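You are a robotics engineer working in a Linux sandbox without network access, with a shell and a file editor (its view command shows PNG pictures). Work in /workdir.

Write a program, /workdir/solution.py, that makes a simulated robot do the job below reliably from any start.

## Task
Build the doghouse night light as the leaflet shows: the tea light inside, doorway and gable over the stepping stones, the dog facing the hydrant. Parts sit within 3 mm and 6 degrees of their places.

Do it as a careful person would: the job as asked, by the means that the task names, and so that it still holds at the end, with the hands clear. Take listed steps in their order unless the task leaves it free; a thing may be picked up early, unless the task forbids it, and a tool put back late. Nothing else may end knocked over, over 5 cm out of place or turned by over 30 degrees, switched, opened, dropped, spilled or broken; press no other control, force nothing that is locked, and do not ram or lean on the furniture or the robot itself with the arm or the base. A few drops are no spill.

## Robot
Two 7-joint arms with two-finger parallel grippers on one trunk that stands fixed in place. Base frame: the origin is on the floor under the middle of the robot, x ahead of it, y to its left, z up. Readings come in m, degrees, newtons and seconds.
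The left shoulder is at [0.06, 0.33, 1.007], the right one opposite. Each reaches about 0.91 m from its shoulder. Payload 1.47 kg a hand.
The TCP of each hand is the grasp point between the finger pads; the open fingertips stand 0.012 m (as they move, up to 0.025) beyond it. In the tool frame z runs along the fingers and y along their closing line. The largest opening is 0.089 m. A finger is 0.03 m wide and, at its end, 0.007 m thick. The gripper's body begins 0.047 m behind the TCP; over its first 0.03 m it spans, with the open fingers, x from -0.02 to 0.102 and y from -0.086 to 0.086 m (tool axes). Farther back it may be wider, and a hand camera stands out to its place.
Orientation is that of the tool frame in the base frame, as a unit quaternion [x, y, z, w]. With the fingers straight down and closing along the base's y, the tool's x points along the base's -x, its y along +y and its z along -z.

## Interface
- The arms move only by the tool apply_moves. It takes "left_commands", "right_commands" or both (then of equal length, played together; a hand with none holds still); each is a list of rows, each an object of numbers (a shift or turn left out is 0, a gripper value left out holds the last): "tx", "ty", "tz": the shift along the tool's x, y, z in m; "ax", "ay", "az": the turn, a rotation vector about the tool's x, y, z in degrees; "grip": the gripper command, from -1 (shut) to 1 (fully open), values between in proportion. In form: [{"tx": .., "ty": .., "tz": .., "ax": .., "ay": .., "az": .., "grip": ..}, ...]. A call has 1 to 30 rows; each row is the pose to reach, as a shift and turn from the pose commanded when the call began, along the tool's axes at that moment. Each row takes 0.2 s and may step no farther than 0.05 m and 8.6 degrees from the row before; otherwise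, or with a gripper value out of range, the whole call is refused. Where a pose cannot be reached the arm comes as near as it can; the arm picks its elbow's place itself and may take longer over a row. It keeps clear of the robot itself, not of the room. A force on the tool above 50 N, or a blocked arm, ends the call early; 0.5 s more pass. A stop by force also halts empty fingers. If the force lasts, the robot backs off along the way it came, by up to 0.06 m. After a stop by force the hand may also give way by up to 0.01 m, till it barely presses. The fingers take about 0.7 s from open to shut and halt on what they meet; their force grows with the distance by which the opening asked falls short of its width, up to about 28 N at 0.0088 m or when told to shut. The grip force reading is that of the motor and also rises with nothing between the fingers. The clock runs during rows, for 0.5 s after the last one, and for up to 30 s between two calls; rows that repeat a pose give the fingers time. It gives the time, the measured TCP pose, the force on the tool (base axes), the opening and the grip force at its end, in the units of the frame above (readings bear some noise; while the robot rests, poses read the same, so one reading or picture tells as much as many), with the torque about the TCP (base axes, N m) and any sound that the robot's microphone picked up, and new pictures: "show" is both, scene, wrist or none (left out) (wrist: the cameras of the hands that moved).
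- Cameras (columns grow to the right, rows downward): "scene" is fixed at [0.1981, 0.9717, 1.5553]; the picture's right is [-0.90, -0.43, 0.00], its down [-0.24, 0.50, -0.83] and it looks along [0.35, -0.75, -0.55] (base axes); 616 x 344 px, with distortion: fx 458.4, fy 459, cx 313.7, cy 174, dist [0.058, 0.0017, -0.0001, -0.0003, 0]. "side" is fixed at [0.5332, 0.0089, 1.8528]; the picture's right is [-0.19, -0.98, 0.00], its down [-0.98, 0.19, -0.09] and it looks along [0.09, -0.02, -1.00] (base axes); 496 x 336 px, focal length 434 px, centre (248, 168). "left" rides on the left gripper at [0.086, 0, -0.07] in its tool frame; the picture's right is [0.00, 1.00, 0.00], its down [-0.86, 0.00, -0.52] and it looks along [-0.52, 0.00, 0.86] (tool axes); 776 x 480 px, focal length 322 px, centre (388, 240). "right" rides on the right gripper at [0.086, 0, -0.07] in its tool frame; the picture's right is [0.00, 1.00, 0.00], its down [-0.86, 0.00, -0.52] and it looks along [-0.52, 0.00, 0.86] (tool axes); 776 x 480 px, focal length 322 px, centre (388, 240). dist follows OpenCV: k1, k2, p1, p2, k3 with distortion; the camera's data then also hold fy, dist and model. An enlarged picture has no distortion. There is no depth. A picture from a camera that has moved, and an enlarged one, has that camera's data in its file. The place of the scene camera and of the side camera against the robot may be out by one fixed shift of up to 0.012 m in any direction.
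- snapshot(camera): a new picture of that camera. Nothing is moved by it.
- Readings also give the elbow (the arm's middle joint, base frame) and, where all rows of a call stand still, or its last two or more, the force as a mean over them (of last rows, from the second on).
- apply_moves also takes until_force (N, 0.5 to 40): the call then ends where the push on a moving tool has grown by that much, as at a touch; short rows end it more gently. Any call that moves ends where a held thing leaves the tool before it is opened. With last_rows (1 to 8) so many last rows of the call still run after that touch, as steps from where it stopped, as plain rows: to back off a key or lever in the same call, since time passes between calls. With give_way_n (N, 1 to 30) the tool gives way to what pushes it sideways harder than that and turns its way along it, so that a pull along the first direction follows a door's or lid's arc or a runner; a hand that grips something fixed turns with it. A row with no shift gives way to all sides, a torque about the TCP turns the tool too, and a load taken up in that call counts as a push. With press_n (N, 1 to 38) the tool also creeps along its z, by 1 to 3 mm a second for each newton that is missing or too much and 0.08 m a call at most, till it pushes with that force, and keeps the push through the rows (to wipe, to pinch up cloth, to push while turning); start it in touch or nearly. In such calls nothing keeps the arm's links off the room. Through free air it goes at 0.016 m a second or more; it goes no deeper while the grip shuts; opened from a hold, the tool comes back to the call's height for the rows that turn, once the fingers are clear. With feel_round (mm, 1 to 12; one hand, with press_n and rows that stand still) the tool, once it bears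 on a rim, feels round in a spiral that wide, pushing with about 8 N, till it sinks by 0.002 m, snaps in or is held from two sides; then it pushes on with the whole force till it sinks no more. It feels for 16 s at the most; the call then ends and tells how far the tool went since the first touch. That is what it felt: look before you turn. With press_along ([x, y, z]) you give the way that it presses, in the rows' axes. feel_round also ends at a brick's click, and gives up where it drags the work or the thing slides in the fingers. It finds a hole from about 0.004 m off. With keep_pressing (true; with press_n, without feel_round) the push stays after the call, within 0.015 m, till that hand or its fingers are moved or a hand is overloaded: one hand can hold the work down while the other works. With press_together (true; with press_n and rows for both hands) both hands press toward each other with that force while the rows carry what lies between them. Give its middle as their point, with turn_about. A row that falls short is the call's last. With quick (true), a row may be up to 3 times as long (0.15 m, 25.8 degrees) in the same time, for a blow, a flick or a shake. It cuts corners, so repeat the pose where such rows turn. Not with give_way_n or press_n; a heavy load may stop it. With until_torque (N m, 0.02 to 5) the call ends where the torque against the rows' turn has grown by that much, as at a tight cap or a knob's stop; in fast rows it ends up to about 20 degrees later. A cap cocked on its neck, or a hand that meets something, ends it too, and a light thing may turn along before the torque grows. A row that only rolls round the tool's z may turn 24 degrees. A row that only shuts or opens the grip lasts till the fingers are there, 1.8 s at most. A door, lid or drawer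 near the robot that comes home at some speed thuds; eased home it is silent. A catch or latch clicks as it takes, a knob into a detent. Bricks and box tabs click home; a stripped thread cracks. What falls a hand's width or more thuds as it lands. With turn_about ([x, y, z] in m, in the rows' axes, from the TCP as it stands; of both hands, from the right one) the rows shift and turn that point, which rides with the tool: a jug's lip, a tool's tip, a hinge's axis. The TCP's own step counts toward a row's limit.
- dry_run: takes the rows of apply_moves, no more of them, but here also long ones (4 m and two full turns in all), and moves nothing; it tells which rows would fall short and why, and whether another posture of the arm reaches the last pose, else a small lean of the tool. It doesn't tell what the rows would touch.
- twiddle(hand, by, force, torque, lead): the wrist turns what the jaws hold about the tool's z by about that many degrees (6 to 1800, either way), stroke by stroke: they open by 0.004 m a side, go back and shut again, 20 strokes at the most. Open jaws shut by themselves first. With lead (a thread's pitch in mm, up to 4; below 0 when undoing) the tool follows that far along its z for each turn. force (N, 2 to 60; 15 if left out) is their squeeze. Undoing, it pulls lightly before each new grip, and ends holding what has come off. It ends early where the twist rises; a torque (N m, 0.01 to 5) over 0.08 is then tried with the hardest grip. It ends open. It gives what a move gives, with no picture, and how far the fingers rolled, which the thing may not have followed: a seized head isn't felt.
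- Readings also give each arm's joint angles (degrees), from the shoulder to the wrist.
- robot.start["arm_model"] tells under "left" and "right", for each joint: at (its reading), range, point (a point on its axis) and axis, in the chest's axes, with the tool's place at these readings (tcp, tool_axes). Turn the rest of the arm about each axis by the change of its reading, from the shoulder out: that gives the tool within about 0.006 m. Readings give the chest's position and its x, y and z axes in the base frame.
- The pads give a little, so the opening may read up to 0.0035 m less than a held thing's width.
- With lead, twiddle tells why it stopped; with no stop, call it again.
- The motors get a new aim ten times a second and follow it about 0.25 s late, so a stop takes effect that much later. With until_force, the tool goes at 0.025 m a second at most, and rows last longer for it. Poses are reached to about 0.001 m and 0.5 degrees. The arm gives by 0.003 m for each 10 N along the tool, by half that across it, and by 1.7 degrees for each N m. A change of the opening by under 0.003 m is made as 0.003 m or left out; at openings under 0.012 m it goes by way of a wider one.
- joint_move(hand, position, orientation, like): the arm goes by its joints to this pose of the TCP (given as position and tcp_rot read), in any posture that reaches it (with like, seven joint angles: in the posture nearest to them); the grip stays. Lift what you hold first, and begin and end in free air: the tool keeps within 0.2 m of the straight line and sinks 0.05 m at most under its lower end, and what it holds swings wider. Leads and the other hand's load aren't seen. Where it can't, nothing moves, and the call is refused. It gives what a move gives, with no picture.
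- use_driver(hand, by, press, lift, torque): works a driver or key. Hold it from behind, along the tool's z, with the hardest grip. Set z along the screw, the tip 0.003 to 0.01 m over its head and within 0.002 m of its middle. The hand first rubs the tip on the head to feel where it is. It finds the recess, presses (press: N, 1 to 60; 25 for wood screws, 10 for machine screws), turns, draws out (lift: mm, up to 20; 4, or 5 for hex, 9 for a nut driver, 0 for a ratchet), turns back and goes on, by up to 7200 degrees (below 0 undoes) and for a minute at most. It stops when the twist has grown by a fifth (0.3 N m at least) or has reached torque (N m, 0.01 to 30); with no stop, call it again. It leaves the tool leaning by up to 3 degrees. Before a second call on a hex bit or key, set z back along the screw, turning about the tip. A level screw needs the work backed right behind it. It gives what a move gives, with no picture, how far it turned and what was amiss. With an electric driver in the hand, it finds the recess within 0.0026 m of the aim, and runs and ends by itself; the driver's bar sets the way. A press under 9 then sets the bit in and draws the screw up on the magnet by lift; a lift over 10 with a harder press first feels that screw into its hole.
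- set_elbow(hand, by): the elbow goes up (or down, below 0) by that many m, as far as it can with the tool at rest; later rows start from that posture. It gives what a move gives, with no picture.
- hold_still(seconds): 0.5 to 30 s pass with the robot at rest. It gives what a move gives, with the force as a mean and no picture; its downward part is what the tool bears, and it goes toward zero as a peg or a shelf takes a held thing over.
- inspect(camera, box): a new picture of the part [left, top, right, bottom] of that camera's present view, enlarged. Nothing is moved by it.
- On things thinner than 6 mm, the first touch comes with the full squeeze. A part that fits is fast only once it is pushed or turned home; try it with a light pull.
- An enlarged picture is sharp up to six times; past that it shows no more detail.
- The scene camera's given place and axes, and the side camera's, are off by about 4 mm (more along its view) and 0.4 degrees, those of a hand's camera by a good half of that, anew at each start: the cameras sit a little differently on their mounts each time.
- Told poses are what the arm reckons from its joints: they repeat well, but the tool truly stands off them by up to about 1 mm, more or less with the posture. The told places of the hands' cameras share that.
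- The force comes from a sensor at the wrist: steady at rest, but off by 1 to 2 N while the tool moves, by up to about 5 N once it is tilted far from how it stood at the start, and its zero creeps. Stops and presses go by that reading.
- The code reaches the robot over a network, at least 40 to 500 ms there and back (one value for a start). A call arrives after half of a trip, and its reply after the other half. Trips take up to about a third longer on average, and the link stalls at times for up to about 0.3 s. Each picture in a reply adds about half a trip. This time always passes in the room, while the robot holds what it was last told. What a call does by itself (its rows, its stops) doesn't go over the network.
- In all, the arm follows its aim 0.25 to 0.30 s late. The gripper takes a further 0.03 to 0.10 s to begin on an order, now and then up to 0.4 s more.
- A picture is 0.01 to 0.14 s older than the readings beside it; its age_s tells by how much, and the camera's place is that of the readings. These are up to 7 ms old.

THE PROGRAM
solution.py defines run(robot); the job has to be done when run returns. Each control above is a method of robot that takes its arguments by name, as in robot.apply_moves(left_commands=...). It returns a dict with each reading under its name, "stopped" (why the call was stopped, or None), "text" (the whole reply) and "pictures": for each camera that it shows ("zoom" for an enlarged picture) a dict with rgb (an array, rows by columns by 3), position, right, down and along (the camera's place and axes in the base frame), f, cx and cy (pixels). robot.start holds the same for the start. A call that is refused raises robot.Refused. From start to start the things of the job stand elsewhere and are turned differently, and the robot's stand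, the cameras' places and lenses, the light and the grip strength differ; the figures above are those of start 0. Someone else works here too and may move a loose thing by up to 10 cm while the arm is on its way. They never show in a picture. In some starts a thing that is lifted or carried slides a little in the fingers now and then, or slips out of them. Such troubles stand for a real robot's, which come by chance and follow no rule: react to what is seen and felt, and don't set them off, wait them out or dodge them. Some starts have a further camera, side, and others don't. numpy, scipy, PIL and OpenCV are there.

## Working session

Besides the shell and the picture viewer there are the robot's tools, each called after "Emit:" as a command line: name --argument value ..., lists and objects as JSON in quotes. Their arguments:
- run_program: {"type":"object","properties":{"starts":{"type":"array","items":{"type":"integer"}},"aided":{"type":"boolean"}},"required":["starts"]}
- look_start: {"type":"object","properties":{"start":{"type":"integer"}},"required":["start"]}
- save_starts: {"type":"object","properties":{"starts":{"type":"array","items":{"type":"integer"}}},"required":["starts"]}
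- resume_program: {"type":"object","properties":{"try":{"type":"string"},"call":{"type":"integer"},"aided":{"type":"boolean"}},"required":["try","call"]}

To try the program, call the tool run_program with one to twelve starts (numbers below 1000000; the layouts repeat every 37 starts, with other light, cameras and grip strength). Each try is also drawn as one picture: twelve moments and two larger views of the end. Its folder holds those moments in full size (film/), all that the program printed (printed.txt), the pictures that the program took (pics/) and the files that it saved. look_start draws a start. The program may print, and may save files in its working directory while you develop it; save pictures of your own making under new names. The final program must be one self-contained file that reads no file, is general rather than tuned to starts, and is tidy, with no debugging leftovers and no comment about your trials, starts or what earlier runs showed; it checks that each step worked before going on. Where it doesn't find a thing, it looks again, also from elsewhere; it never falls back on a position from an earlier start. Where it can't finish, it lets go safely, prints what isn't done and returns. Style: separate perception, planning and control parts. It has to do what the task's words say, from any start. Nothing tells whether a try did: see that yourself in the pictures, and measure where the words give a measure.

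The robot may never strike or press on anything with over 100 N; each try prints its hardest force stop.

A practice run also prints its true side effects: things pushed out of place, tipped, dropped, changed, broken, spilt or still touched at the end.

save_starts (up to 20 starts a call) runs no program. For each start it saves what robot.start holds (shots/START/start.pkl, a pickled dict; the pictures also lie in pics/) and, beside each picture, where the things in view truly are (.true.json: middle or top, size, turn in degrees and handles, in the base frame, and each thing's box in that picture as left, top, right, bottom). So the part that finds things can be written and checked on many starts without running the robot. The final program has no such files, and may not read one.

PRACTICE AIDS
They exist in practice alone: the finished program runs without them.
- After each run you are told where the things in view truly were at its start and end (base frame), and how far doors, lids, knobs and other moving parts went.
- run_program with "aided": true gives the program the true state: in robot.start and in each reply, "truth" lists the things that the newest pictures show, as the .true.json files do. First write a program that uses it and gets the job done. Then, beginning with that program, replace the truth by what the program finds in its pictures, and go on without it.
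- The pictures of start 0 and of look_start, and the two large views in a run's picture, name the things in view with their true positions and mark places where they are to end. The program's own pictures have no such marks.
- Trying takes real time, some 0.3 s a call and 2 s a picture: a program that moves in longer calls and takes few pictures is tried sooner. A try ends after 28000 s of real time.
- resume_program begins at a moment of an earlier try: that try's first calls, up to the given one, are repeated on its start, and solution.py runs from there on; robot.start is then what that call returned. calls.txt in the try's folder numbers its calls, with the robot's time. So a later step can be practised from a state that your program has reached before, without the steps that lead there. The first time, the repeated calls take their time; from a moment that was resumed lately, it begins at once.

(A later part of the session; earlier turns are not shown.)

```bash
cd /workdir && ls -la . src tmp runs && wc -l src/*.py tmp/collect.py && cat src/a_geom.py src/b_shape.py
```

```text
.:
total 100
drwxr-xr-x  8 agent agent  4096 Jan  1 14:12 .
drwxr-xr-x 22 root  root   4096 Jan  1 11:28 ..
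-rw-r--r--  1 agent agent  2445 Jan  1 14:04 lib0.py
-rw-r--r--  1 agent agent   605 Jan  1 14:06 mos.py
drwxr-xr-x  2 agent agent  4096 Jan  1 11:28 pics
drwxr-xr-x 11 agent agent  4096 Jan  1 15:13 runs
drwxr-xr-x 39 agent agent  4096 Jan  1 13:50 shots
-rw-r--r--  1 agent agent 46279 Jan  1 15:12 solution.py
drwxr-xr-x  2 agent agent  4096 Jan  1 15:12 src
drwxr-xr-x  3 agent agent  4096 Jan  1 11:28 start0
-rw-r--r--  1 agent agent   683 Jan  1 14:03 stitch.py
drwxr-xr-x  2 agent agent  4096 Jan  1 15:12 tmp
-rw-r--r--  1 agent agent  4974 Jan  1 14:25 tools.py

runs:
total 44
drwxr-xr-x 11 agent agent 4096 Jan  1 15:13 .
drwxr-xr-x  8 agent agent 4096 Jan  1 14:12 ..
drwxr-xr-x  3 agent agent 4096 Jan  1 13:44 002_start1
drwxr-xr-x  4 agent agent 4096 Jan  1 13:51 004_start0
drwxr-xr-x  4 agent agent 4096 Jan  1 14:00 005_start0
drwxr-xr-x  4 agent agent 4096 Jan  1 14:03 006_start0
drwxr-xr-x  4 agent agent 4096 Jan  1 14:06 007_start0
drwxr-xr-x  4 agent agent 4096 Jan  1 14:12 008_start0
drwxr-xr-x  4 agent agent 4096 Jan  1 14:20 009_start5
drwxr-xr-x  4 agent agent 4096 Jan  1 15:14 010_start0
drwxr-xr-x  4 agent agent 4096 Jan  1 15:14 010_start1

src:
total 72
drwxr-xr-x 2 agent agent 4096 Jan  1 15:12 .
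drwxr-xr-x 8 agent agent 4096 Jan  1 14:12 ..
-rw-r--r-- 1 agent agent 2078 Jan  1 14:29 a_geom.py
-rw-r--r-- 1 agent agent 7404 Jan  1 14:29 b_shape.py
-rw-r--r-- 1 agent agent 5370 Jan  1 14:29 c_kit.py
-rw-r--r-- 1 agent agent 9750 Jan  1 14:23 d_fit.py
-rw-r--r-- 1 agent agent 3788 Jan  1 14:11 explore.py
-rw-r--r-- 1 agent agent 7009 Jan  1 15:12 f_robot.py
-rw-r--r-- 1 agent agent 5922 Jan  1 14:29 g_motion.py
-rw-r--r-- 1 agent agent 5925 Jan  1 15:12 i_arm.py
-rw-r--r-- 1 agent agent 2943 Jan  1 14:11 kin.py

tmp:
total 24488
drwxr-xr-x 2 agent agent    4096 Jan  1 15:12 .
drwxr-xr-x 8 agent agent    4096 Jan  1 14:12 ..
-rw-r--r-- 1 agent agent    3147 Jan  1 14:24 cams5.pkl
-rw-r--r-- 1 agent agent    2821 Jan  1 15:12 collect.py
-rw-r--r-- 1 agent agent     442 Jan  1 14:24 dogcams.pkl
-rw-r--r-- 1 agent agent    3758 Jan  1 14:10 k.py
-rw-r--r-- 1 agent agent 3998923 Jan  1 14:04 leaf.png
-rw-r--r-- 1 agent agent 1506714 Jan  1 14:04 leafA.png
-rw-r--r-- 1 agent agent 1614293 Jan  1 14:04 leafB.png
-rw-r--r-- 1 agent agent 1374453 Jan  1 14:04 leafC.png
-rw-r--r-- 1 agent agent 1209322 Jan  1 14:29 m1.png
-rw-r--r-- 1 agent agent 2035356 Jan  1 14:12 m2.png
-rw-r--r-- 1 agent agent 2387543 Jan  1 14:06 m3.png
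-rw-r--r-- 1 agent agent    2563 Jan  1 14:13 main.py
-rw-r--r-- 1 agent agent     293 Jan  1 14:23 mount5.pkl
-rw-r--r-- 1 agent agent     293 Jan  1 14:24 mount5b.pkl
-rw-r--r-- 1 agent agent 2573991 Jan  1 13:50 side0.png
-rw-r--r-- 1 agent agent 2660248 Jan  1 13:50 side1.png
-rw-r--r-- 1 agent agent 2557143 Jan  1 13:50 side2.png
-rw-r--r-- 1 agent agent 2575309 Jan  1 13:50 side3.png
-rw-r--r-- 1 agent agent    1350 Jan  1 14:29 t.py
-rw-r--r-- 1 agent agent  517477 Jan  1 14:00 v.png
   86 src/a_geom.py
  161 src/b_shape.py
  107 src/c_kit.py
  198 src/d_fit.py
   54 src/explore.py
  131 src/f_robot.py
  130 src/g_motion.py
  128 src/i_arm.py
   54 src/kin.py
   42 tmp/collect.py
 1091 total
import functools
import itertools
from dataclasses import dataclass, field

import cv2
import numpy as np
from scipy.spatial import ConvexHull
from scipy.spatial.transform import Rotation

MM = 1e-3
X, Y, Z = np.eye(3)


# ======================================================================
# Geometry
# ======================================================================

def unit(v):
    v = np.asarray(v, float)
    return v / np.maximum(np.linalg.norm(v, axis=-1, keepdims=True), 1e-12)


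def pose(position=(0, 0, 0), rotation=None):
    T = np.eye(4)
    T[:3, 3] = position
    if rotation is not None:
        T[:3, :3] = rotation
    return T


def turn(axis, degrees):
    return pose(rotation=Rotation.from_rotvec(unit(axis) * degrees, degrees=True).as_matrix())


def shift(x=0.0, y=0.0, z=0.0):
    return pose((x, y, z))


def moved(T, offset):
    """T, displaced by an offset given in the outer frame."""
    return pose(offset) @ T


def inverse(T):
    return pose(-T[:3, :3].T @ T[:3, 3], T[:3, :3].T)


def carry(T, points):
    return points @ T[:3, :3].T + T[:3, 3]


def rotvec(R):
    return Rotation.from_matrix(R).as_rotvec()


def nudge(T, twist):
    """T, shifted by twist[:3] and turned by twist[3:], both in its own axes."""
    return T @ pose(twist[:3], Rotation.from_rotvec(twist[3:]).as_matrix())


def twist_between(A, B):
    """The twist that nudges A into B."""
    D = inverse(A) @ B
    return np.r_[D[:3, 3], rotvec(D[:3, :3])]


def gap(A, B):
    """Distance (m) and angle (degrees) between two poses."""
    twist = twist_between(A, B)
    return np.linalg.norm(twist[:3]), np.degrees(np.linalg.norm(twist[3:]))


def angle_between(a, b):
    return np.degrees(np.arccos(np.clip(unit(a) @ unit(b), -1, 1)))


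def align(a, b):
    """The smallest rotation that takes direction a to direction b."""
    axis = np.cross(a, b)
    if np.linalg.norm(axis) < 1e-9:
        axis = np.cross(a, X if abs(unit(a)[0]) < 0.9 else Y)
    return turn(axis, angle_between(a, b))


def heading(v):
    return np.degrees(np.arctan2(v[1], v[0]))


# ======================================================================
# Shapes: unions of convex pieces, written down in millimetres
# ======================================================================

def box(x, y, z):
    """Corners of a box; each side is a (low, high) pair, or a half width."""
    sides = [side if isinstance(side, tuple) else (-side, side) for side in (x, y, z)]
    return np.array(list(itertools.product(*sides)), float)


def slab(outline, half):
    """An outline in x and z, drawn out along y."""
    sides = half if isinstance(half, tuple) else (-half, half)
    return np.array([(x, y, z) for x, z in outline for y in sides], float)


def oval(x, y, rx, ry=None, corners=24):
    a = np.linspace(0, 2 * np.pi, corners, endpoint=False)
    return np.column_stack([x + rx * np.cos(a), y + (ry or rx) * np.sin(a)])


def oblong(x, y, hx, hy):
    return np.array([(x - hx, y - hy), (x + hx, y - hy), (x + hx, y + hy), (x - hx, y + hy)])


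def lathe(*profile, corners=20):
    """A body of revolution about z, from (radius, height) pairs."""
    return np.array([(x, y, z) for r, z in profile for x, y in oval(0, 0, r, corners=corners)])


def peg(hx, hy, length, top=0.0, chamfer=1.5):
    return np.vstack([box(hx, hy, (chamfer - length, top)),
                      box(hx - chamfer, hy - chamfer, (-length, top))])


def on_top(outline, z):
    """A closed line on a level face."""
    return np.array([(x, y, z) for x, y in outline], float), Z


def on_side(outline, y):
    """A closed line on a face that looks along y."""
    return np.array([(x, y, z) for x, z in outline], float), np.sign(y) * Y


def cut_line(a, b, spacing):
    """Evenly spread points on a line, and the length that each stands for."""
    length = np.linalg.norm(b - a)
    n = max(1, round(length / spacing))
    return a + np.outer((np.arange(n) + 0.5) / n, b - a), length / n


class Shape:
    """Holds the faces of its pieces, and sample points on its edges and its skin.

    A piece is (corners, colour) or (corners, colour, radius of its rounded edges).
    Marks are lines on flat faces: the rims of holes.
    """

    def __init__(self, pieces, marks=(), spacing=1.5):
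        hulls = [ConvexHull(piece[0] * MM) for piece in pieces]
        faces = [np.unique(h.equations.round(6) + 0.0, axis=0) for h in hulls]
        self.planes = np.vstack(faces)
        self.first_plane = np.cumsum([0] + [len(f) for f in faces[:-1]])
        self.corners = np.vstack([h.points[h.vertices] for h in hulls])
        self.piece_corners = [h.points[h.vertices] for h in hulls]
        self.colours = [piece[1] for piece in pieces]
        self.low, self.high = self.corners.min(0), self.corners.max(0)
        self.middle = (self.low + self.high) / 2
        self.radius = np.linalg.norm(self.corners - self.middle, axis=1).max()
        self._sample_edges(pieces, hulls, marks, spacing * MM)
        self._sample_skin(hulls, 2 * spacing * MM)
        probes = np.vstack([self.corners, self.edge_point[~self.edge_is_mark]])
        self.probes = probes[np.sort(np.unique((probes / (2 * MM)).round(), axis=0, return_index=True)[1])]

    def piece_distances(self, points):
        """How far each point is outside each piece (a lower bound; negative inside)."""
        heights = points @ self.planes[:, :3].T + self.planes[:, 3]
        return np.maximum.reduceat(heights, self.first_plane, axis=1)

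    def distance(self, points):
        return self.piece_distances(points).min(1)

    def hides(self, eye, points):
        """Which points cannot be seen from the eye."""
        at_eye = self.planes[:, :3] @ eye + self.planes[:, 3]
        rise = (points - eye) @ self.planes[:, :3].T
        crossing = -at_eye / np.where(rise == 0, 1e-12, rise)
        enter = np.maximum.reduceat(np.where(rise < 0, crossing, 0), self.first_plane, axis=1)
        leave = np.minimum.reduceat(np.where(rise >= 0, crossing, 1), self.first_plane, axis=1)
        return (enter < np.minimum(leave, 1)).any(1)

    def _sample_edges(self, pieces, hulls, marks, spacing):
        rows = []
        for index, (piece, hull) in enumerate(zip(pieces, hulls)):
            rounding = piece[2] * MM if len(piece) > 2 else 0.0
            for i, neighbours in enumerate(hull.neighbors):
                for k, j in enumerate(neighbours):
                    n1, n2 = hull.equations[i, :3], hull.equations[j, :3]
                    if j > i and n1 @ n2 < 0.9999:
                        a, b = hull.points[np.delete(hull.simplices[i], k)]
                        points, length = cut_line(a, b, spacing)
                        rows += [np.r_[p, unit(b - a), n1, n2, length, rounding, index] for p in points]
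        for line, normal in marks:
            for a, b in zip(line * MM, np.roll(line, 1, axis=0) * MM):
                points, length = cut_line(a, b, spacing)
                rows += [np.r_[p, unit(b - a), normal, normal, length, 0, -1] for p in points]
        rows = np.array(rows)
        owner = rows[:, 14].astype(int)
        depth = self.piece_distances(rows[:, :3])
        alike = np.array(self.colours)[owner, None] == np.array(self.colours)
        buried = depth < np.where(alike, 0.05 * MM, -0.05 * MM)
        buried[np.arange(len(rows)), owner] = False
        on_skin = np.abs(depth.min(1)) < 0.1 * MM
        rows = rows[np.where(owner < 0, on_skin, ~buried.any(1))]
        self.edge_point, self.edge_along = rows[:, 0:3], rows[:, 3:6]
        self.edge_n1, self.edge_n2 = rows[:, 6:9], rows[:, 9:12]
        self.edge_length, self.edge_rounding = rows[:, 12], rows[:, 13]
        self.edge_is_mark = rows[:, 14] < 0
        self.edge_is_sharp = self.edge_is_mark | (np.sum(self.edge_n1 * self.edge_n2, 1) < 0.72)

    def _sample_skin(self, hulls, spacing):
        rng = np.random.default_rng(0)
        points, normals, owners = [], [], []
        for index, hull in enumerate(hulls):
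            triangles = hull.points[hull.simplices]
            area = np.linalg.norm(np.cross(*(triangles[:, 1:] - triangles[:, :1]).swapaxes(0, 1)), axis=1)
            n = int(hull.area / spacing ** 2) + 1
            chosen = np.searchsorted(np.cumsum(area) / area.sum(), (np.arange(n) + 0.5) / n)
            points.append(np.einsum("nk,nkj->nj", rng.dirichlet((1, 1, 1), n), triangles[chosen]))
            normals.append(hull.equations[chosen, :3])
            owners.append(np.full(n, index))
        points, normals, owners = map(np.concatenate, (points, normals, owners))
        bare = self.distance(points + 0.1 * MM * normals) > 0
        self.skin_point, self.skin_normal = points[bare], normals[bare]
        self.skin_colour = np.array(self.colours)[owners[bare]]


@dataclass(eq=False)
class Body:
    """A shape at a pose in the robot's base frame."""
    shape: Shape
    T: np.ndarray

    @property
    def middle(self):
        return carry(self.T, self.shape.middle)

    def distance(self, points):
        return self.shape.distance(carry(inverse(self.T), points))

    def hides(self, eye, points):
        hidden = np.zeros(len(points), bool)
        rays, offset = unit(points - eye), self.middle - eye
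        near = np.flatnonzero(offset @ offset - (rays @ offset) ** 2 < self.shape.radius ** 2)
        if len(near):
            back = inverse(self.T)
            hidden[near] = self.shape.hides(carry(back, eye), carry(back, points[near]))
        return hidden
```

```bash
cd /workdir && cat src/c_kit.py src/d_fit.py
```

```text
# ======================================================================
# The kit. Plate and tray have their origin in the middle of the house, level with
# the plate's top; the stepping stones lie toward -x. A part has its origin where
# it is seated, and z up.
# ======================================================================

PITCH = 75.6
HOUSE_HOLES = [(x * PITCH / 2, y * PITCH / 2) for y in (1, -1) for x in (1, -1)]
FENCE_HOLES = [(x * PITCH / 2, -1.5 * PITCH) for x in (1, -1)]
TREE_HOLE, HYDRANT_HOLE, DOG_SLOT = (0.0, -82.2), (-73.0, -123.5), (-73.0, -63.0)
MAT_TOP, TABLE_TOP, RACK_TOP = -18.0, -28.5, -2.5
ROUND_PEG = lathe((2.5, -12), (4, -10), (4, 0), corners=14)


def plate_shape():
    rims = [oblong(x, y, 4.9, 4.9) for x, y in HOUSE_HOLES + FENCE_HOLES]
    rims += [oval(0, 0, 19.9, corners=40), oval(*TREE_HOLE, 4.4), oval(*HYDRANT_HOLE, 4.4),
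             oblong(*DOG_SLOT, 4.4, 11.4)]
    return Shape([(box((-93.0, 60.0), (-143.5, 68.0), (MAT_TOP, 0.0)), "grass")],
                 [on_top(rim, 0.0) for rim in rims], spacing=2.0)


def tray_shape():
    height = (MAT_TOP, RACK_TOP)
    racks = [box((x - 11, x + 11), (105.0, 395.0), height) for x in (90, 5, -85)]
    racks += [box((80.0, 110.0), (-465.0, -175.0), height), box((-10.0, 20.0), (-445.0, -335.0), height)]
    rims = [oblong(95, y, 4.9, 4.9) for y in (-395, -445)] + [oval(5, y, 4.4) for y in (-357, -423)]
    mat = box((-175.0, 135.0), (-475.0, 405.0), (TABLE_TOP, MAT_TOP))
    return Shape([(mat, "mat")] + [(rack, "wood", 0.6) for rack in racks],
                 [on_top(rim, RACK_TOP) for rim in rims], spacing=4.0)


def post_shape(height, colour):
    bars = [box(x, y, (0.0, height)) for x in ((-9, -3), (3, 9)) for y in ((-9, -3), (3, 9))]
    return Shape([(bar, colour, 0.8) for bar in bars]
                 + [(box(4.5, 4.5, (0.0, height)), colour), (peg(4.5, 4.5, 12), "wood")])


def wall_shape():
    outline = [(s * x, z) for s in (1, -1) for x, z in ((30.5, 0), (32.5, 3), (32.5, 62), (30.5, 65))]
    return Shape([(slab(outline, 2.5), "white", 0.6)],
                 [on_side(oval(0, 32.5, 11.2), y) for y in (2.5, -2.5)], spacing=2.0)


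def doorway_shape():
    outlines = [[(s * x, z) for x, z in half] for s in (1, -1) for half in (
        ((16, 0), (30.5, 0), (32.5, 3), (32.5, 62), (30.5, 65), (16, 65)),
        ((16, 30), (14.8, 36.1), (16, 65), (14.8, 65)), ((14.8, 36.1), (11.3, 41.3), (11.3, 65), (14.8, 65)),
        ((11.3, 41.3), (6.1, 44.8), (6.1, 65), (11.3, 65)), ((6.1, 44.8), (0, 46), (0, 65), (6.1, 65)))]
    return Shape([(slab(outline, 2.5), "blue", 0.6) for outline in outlines], spacing=2.0)


def fence_shape():
    pickets = [slab([(x - 5, 0), (x + 5, 0), (x + 5, 29.5), (x, 34.3), (x - 5, 29.5)], 2.5)
               for x in np.linspace(-27.5, 27.5, 5)]
    rails = [box(30, 1.5, z) for z in ((5, 10), (20, 25))]
    return Shape([(p, "white", 0.6) for p in pickets] + [(r, "white") for r in rails], spacing=2.0)


def roof_shape():
    slopes = [slab([(s * 53.6, 0), (s * 48.3, 0), (s * 8, 30.3), (s * 8, 34.4)], 52) for s in (1, -1)]
    gable = slab([(-46.8, 0), (46.8, 0), (8, 30.5), (-8, 30.5)], 46.8)
    plug = [peg(33.5, 27.4, 8), peg(27.4, 33.5, 8)]
    return Shape([(p, "red", 0.3) for p in slopes + [box(8, 52, (30.5, 52))]]
                 + [(gable, "white")] + [(p, "wood") for p in plug],
                 [on_top(oblong(0, 0, 4.4, 4.4), 52)], spacing=3.0)


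def bone_shape():
    knobs = [slab(oval(x, z, 6.5, corners=14), 6) for x in (-21, 21) for z in (4.5, 13.5)]
    return Shape([(p, "cream", 0.5) for p in knobs + [box(21, 6, (0, 18))]] + [(peg(4, 4, 12), "wood")])


def tea_light_shape():
    return Shape([(lathe((19, 0), (19, 18), corners=32), "white", 1.2),
                  (lathe((2.5, 18), (4.2, 26), (3, 31), (0.7, 38), corners=12), "flame")])


def hydrant_shape():
    nozzles = [carry(turn(Z, a) @ turn(Y, 90), lathe((3.5, 0), (3.5, length), corners=10)) + (0, 0, 17)
               for a, length in ((90, 10), (180, 10.5), (270, 10))]
    body = [lathe((9.6, 0), (9.6, 3)), lathe((8, 3), (8, 25)),
            lathe((9.6, 25), (8.8, 28), (6, 33)), lathe((2, 33), (2, 36.5), corners=10)]
    return Shape([(p, "yellow") for p in body + nozzles] + [(ROUND_PEG, "wood")], spacing=1.2)


def tree_shape():
    crown = lathe((12, 22), (17, 28), (17, 46), (12, 60), (3, 71.5))
    return Shape([(crown, "leaf"), (lathe((7, 0), (5.5, 22), corners=14), "bark"), (ROUND_PEG, "wood")])


def dog_shape():
    trunk = [(-19.5, 13), (-17.5, 11), (16, 11), (18.5, 14), (18.5, 22), (16, 24.5), (-16.5, 24.5), (-19.5, 22)]
    head = [(11.5, 23), (18, 21), (32, 26.5), (32, 30), (20, 37), (14, 36.5), (11.5, 34)]
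    tail = [(-20, 21), (-16, 23.5), (-23.5, 33), (-26.3, 31.5)]
    ear = [(11.2, 24.5), (13.8, 22), (17, 25), (17, 35), (12, 35)]
    fur = [slab(head, 6), slab(tail, 2.2), box((-19, -13), 5.5, (3, 12)), box((10, 16), 5.5, (3, 12))]
    return Shape([(slab(trunk, 6), "fur", 1.8)] + [(p, "fur", 0.8) for p in fur]
                 + [(slab(ear, 7), "bark", 0.4), (box((30.5, 33), 3, (26.5, 30.5)), "bark", 0.5),
                    (box(22.7, 7, (0, 3)), "leaf", 0.6), (peg(11, 4, 12), "wood")])


def leaflet_shape():
    sheet = carry(turn(Y, 30), box((0, 3), 210, (0, 298))) + (0, 0, 4)
    return Shape([(sheet, "white"), (box((0, 190), 210, (0, 3)), "white")], spacing=8.0)


# ======================================================================
# Perception: fitting shapes to the edges in pictures
# ======================================================================

def sample(image, pixels):
    """The image's values at an array of (column, row) places."""
    pixels = np.asarray(pixels, np.float32)
    return cv2.remap(image, pixels[..., 0], pixels[..., 1], cv2.INTER_LINEAR,
                     borderMode=cv2.BORDER_REPLICATE)


class View:
    """A picture, the pose of its camera, and what of the robot is in its way."""

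    def __init__(self, picture, T, hand=None, screens=()):
        self.rgb, self.f = picture["rgb"], picture["f"]
        self.centre = np.array([picture["cx"], picture["cy"]]) - 0.5
        self.size = np.array(self.rgb.shape[1::-1])
        self.T, self.told, self.hand, self.screens = T, T, hand, list(screens)
        self.tones = cv2.GaussianBlur(np.sqrt(self.rgb.astype(np.float32) + 6), (0, 0), 0.9)

    @property
    def eye(self):
        return self.T[:3, 3]

    def project(self, points):
        """Pixels and depths of points."""
        local = (points - self.eye) @ self.T[:3, :3]
        depth = np.maximum(local[..., 2], 1e-3)
        return self.centre + self.f * local[..., :2] / depth[..., None], depth

    def frames(self, pixels, border=3):
        return np.all((pixels > border) & (pixels < self.size - 1 - border), axis=-1)

    def lands(self, pixels, height):
        """Where the rays through pixels meet a level plane."""
        rays = np.column_stack([(pixels - self.centre) / self.f, np.ones(len(pixels))]) @ self.T[:3, :3].T
        return self.eye + rays * ((height - self.eye[2]) / np.minimum(rays[:, 2], -1e-3))[:, None]

    def sees(self, points, bodies):
        seen = self.frames(self.project(points)[0])
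        for body in [*bodies, *self.screens]:
            index = np.flatnonzero(seen)
            seen[index] = ~body.hides(self.eye, points[index])
        return seen


@dataclass
class Outline:
    """The edges of a body that show in one view, as samples in the body's frame."""
    point: np.ndarray
    along: np.ndarray
    weight: np.ndarray
    outward: np.ndarray
    is_rim: np.ndarray


def outline(view, body, others=(), most=400):
    s = body.shape
    ray = unit(carry(inverse(body.T), view.eye) - s.edge_point)
    front1, front2 = np.sum(ray * s.edge_n1, 1) > 0, np.sum(ray * s.edge_n2, 1) > 0
    is_rim = front1 != front2
    across = np.cross(ray, s.edge_along)
    shown = np.linalg.norm(across, axis=1)
    index = np.flatnonzero((is_rim | (front1 & s.edge_is_sharp)) & (shown > 0.25))
    index = index[view.frames(view.project(carry(body.T, s.edge_point[index]))[0])]
    if len(index) > 1.5 * most:
        index = index[np.linspace(0, len(index) - 1, int(1.5 * most)).astype(int)]
    both = s.edge_n1[index] + s.edge_n2[index]
    seen = view.sees(carry(body.T, s.edge_point[index] + 0.2 * MM * unit(both)), [body, *others])
    index, both = index[seen], both[seen]
    side = unit(across[index]) * np.sign(np.sum(across[index] * both, 1))[:, None]
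    outward = np.where(is_rim[index, None], side, unit(both))
    inset = both / (1 + np.sum(s.edge_n1[index] * s.edge_n2[index], 1))[:, None]
    point = s.edge_point[index] + s.edge_rounding[index, None] * (outward - inset)
    trusted = is_rim[index] | s.edge_is_mark[index]
    weight = s.edge_length[index] * shown[index] * np.where(trusted, 1.0, 0.35)
    return Outline(point, s.edge_along[index], weight, outward, is_rim[index])


def edge_pixels(view, T, edges):
    """Pixels, depths and picture normals of an outline whose body is at T."""
    pixels, depth = view.project(carry(T, edges.point))
    tangent = unit(view.project(carry(T, edges.point + 0.1 * MM * edges.along))[0] - pixels)
    return pixels, depth, tangent[:, ::-1] * (1, -1)


def nearest_edges(view, pixels, normals, reach):
    """Looks along each normal for an edge; gives its offset (pixels) and how clear it is (0..1)."""
    span = int(np.ceil(2 * reach)) + 2
    steps = np.arange(-span, span + 1)
    line = pixels[:, None] + steps[:, None] * normals[:, None]
    beside = 1.5 * normals[:, None, ::-1] * (1, -1)
    tones = [sample(view.tones, line + k * beside) for k in (-1, 0, 1)]
    profile = sum(tones) / 3
    slope = np.linalg.norm(profile[:, 2:] - profile[:, :-2], axis=2) / 2
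    sideways = np.linalg.norm(tones[2] - tones[0], axis=2)[:, 2:-2] / 3
    before, here, after = slope[:, :-2], slope[:, 1:-1], slope[:, 2:]
    clear = np.maximum(here - sideways - 0.04, 0) * ((here >= before) & (here > after))
    merit = clear ** 0.7 * np.exp(-0.5 * (steps[2:-2] / reach) ** 2)
    best = np.arange(len(pixels)), merit.argmax(1)
    bend = np.maximum(2 * here[best] - before[best] - after[best], 1e-6)
    offset = steps[2:-2][best[1]] + np.clip(0.5 * (after[best] - before[best]) / bend, -0.5, 0.5)
    return offset, clear[best] / (clear[best] + 0.12)


def slack(distance, degrees):
    """Standard deviations of a twist, from one figure or three for each half."""
    return np.r_[np.broadcast_to(distance, 3), np.radians(np.broadcast_to(degrees, 3))]


class Fit:
    """Moves bodies, and cameras, until their outlines lie on the edges in the views.

    free: {body: slack of its present pose}. anchors: bodies of known pose, which hold the
    cameras. others: bodies that only hide things. view_slack: how far each camera may be from
    its told pose. mount_slack: the same for an error that all views of one hand share.
    """

    def __init__(self, views, free, anchors=(), others=(), view_slack=None, mount_slack=None):
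        self.views, self.free = list(views), dict(free)
        self.shown = [*free, *anchors]
        self.bodies = self.shown + [b for b in others if b not in self.shown]
        self.start = {body: body.T for body in free}
        self.slack = dict(free)
        if view_slack is not None:
            self.slack.update({view: view_slack for view in views})
        if mount_slack is not None:
            self.slack.update({view.hand: mount_slack for view in views})
        self.column = {key: slice(6 * i, 6 * i + 6) for i, key in enumerate(self.slack)}
        self.state = np.zeros(6 * len(self.slack))
        self.prior = 1 / np.concatenate(list(self.slack.values())) ** 2
        self.information = np.diag(self.prior)

    def run(self, reaches=(3, 2, 1.2, 0.7, 0.5)):
        """One round for each reach: how far (mm) an edge may be from where it is expected."""
        for reach in reaches:
            pairs = [(view, body, outline(view, body, [b for b in self.bodies if b is not body]))
                     for view in self.views for body in self.shown]
            pairs = [pair for pair in pairs if len(pair[2].point) > 5]
            for _ in range(2 if pairs else 0):
                self._step(*map(np.concatenate, zip(*[self._equations(*p, reach * MM) for p in pairs])))
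        return self

    def twist(self, key):
        return self.state[self.column[key]] if key in self.column else np.zeros(6)

    def spread(self, key):
        """What is left of the uncertainty of a body's or camera's twist."""
        return np.sqrt(np.diag(np.linalg.inv(self.information))[self.column[key]])

    def _equations(self, view, body, edges, reach):
        pixels, depth, normals = edge_pixels(view, body.T, edges)
        per_metre = view.f / np.median(depth)
        reach = max(reach * per_metre, 1.3)
        offset, clear = nearest_edges(view, pixels, normals, reach)
        local = carry(inverse(view.T) @ body.T, edges.point)
        slope = np.column_stack([normals, -np.sum(normals * local[:, :2], 1) / depth]) * (view.f / depth)[:, None]
        J = np.zeros((len(offset), len(self.state)))
        for key in (view, view.hand):
            if key in self.column:
                J[:, self.column[key]] = -np.hstack([slope, np.cross(local, slope)])
        if body in self.column:
            slope = slope @ view.T[:3, :3].T @ body.T[:3, :3]
            J[:, self.column[body]] = np.hstack([slope, np.cross(edges.point, slope)])
        noise = np.hypot(0.4, 0.15 * MM * per_metre)
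        weight = clear * edges.weight / (8 * MM) / noise ** 2
        return J, offset, weight, np.full(len(offset), max(0.6 * reach, 1.2 * noise))

    def _step(self, J, offset, weight, scale):
        step = np.zeros(len(self.state))
        for widening in (2.0, 1.3, 1.0, 1.0):
            robust = weight / (1 + ((offset - J @ step) / (widening * scale)) ** 2) ** 2
            self.information = (J.T * robust) @ J + np.diag(self.prior)
            step = np.linalg.solve(self.information, (J.T * robust) @ offset - self.prior * self.state)
        self.state += step
        for body in self.free:
            body.T = nudge(body.T, step[self.column[body]])
            self.state[self.column[body]] = twist_between(self.start[body], body.T)
        for view in self.views:
            if view in self.column or view.hand in self.column:
                view.T = nudge(view.told, self.twist(view) + self.twist(view.hand))


def edge_support(views, body, others=(), tolerance=0.5 * MM):
    """The share of a body's outline that lies on edges in the views, and that outline's length."""
    found = total = 0.0
    for view in views:
        edges = outline(view, body, others)
        if len(edges.point) > 5:
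            pixels, depth, normals = edge_pixels(view, body.T, edges)
            reach = max(tolerance * view.f / np.median(depth), 1.0)
            offset, clear = nearest_edges(view, pixels, normals, reach)
            found += edges.weight @ (np.minimum(1, 1.5 * clear) * np.exp(-0.5 * (offset / reach) ** 2))
            total += edges.weight.sum()
    return found / max(total, 1e-9), total
```

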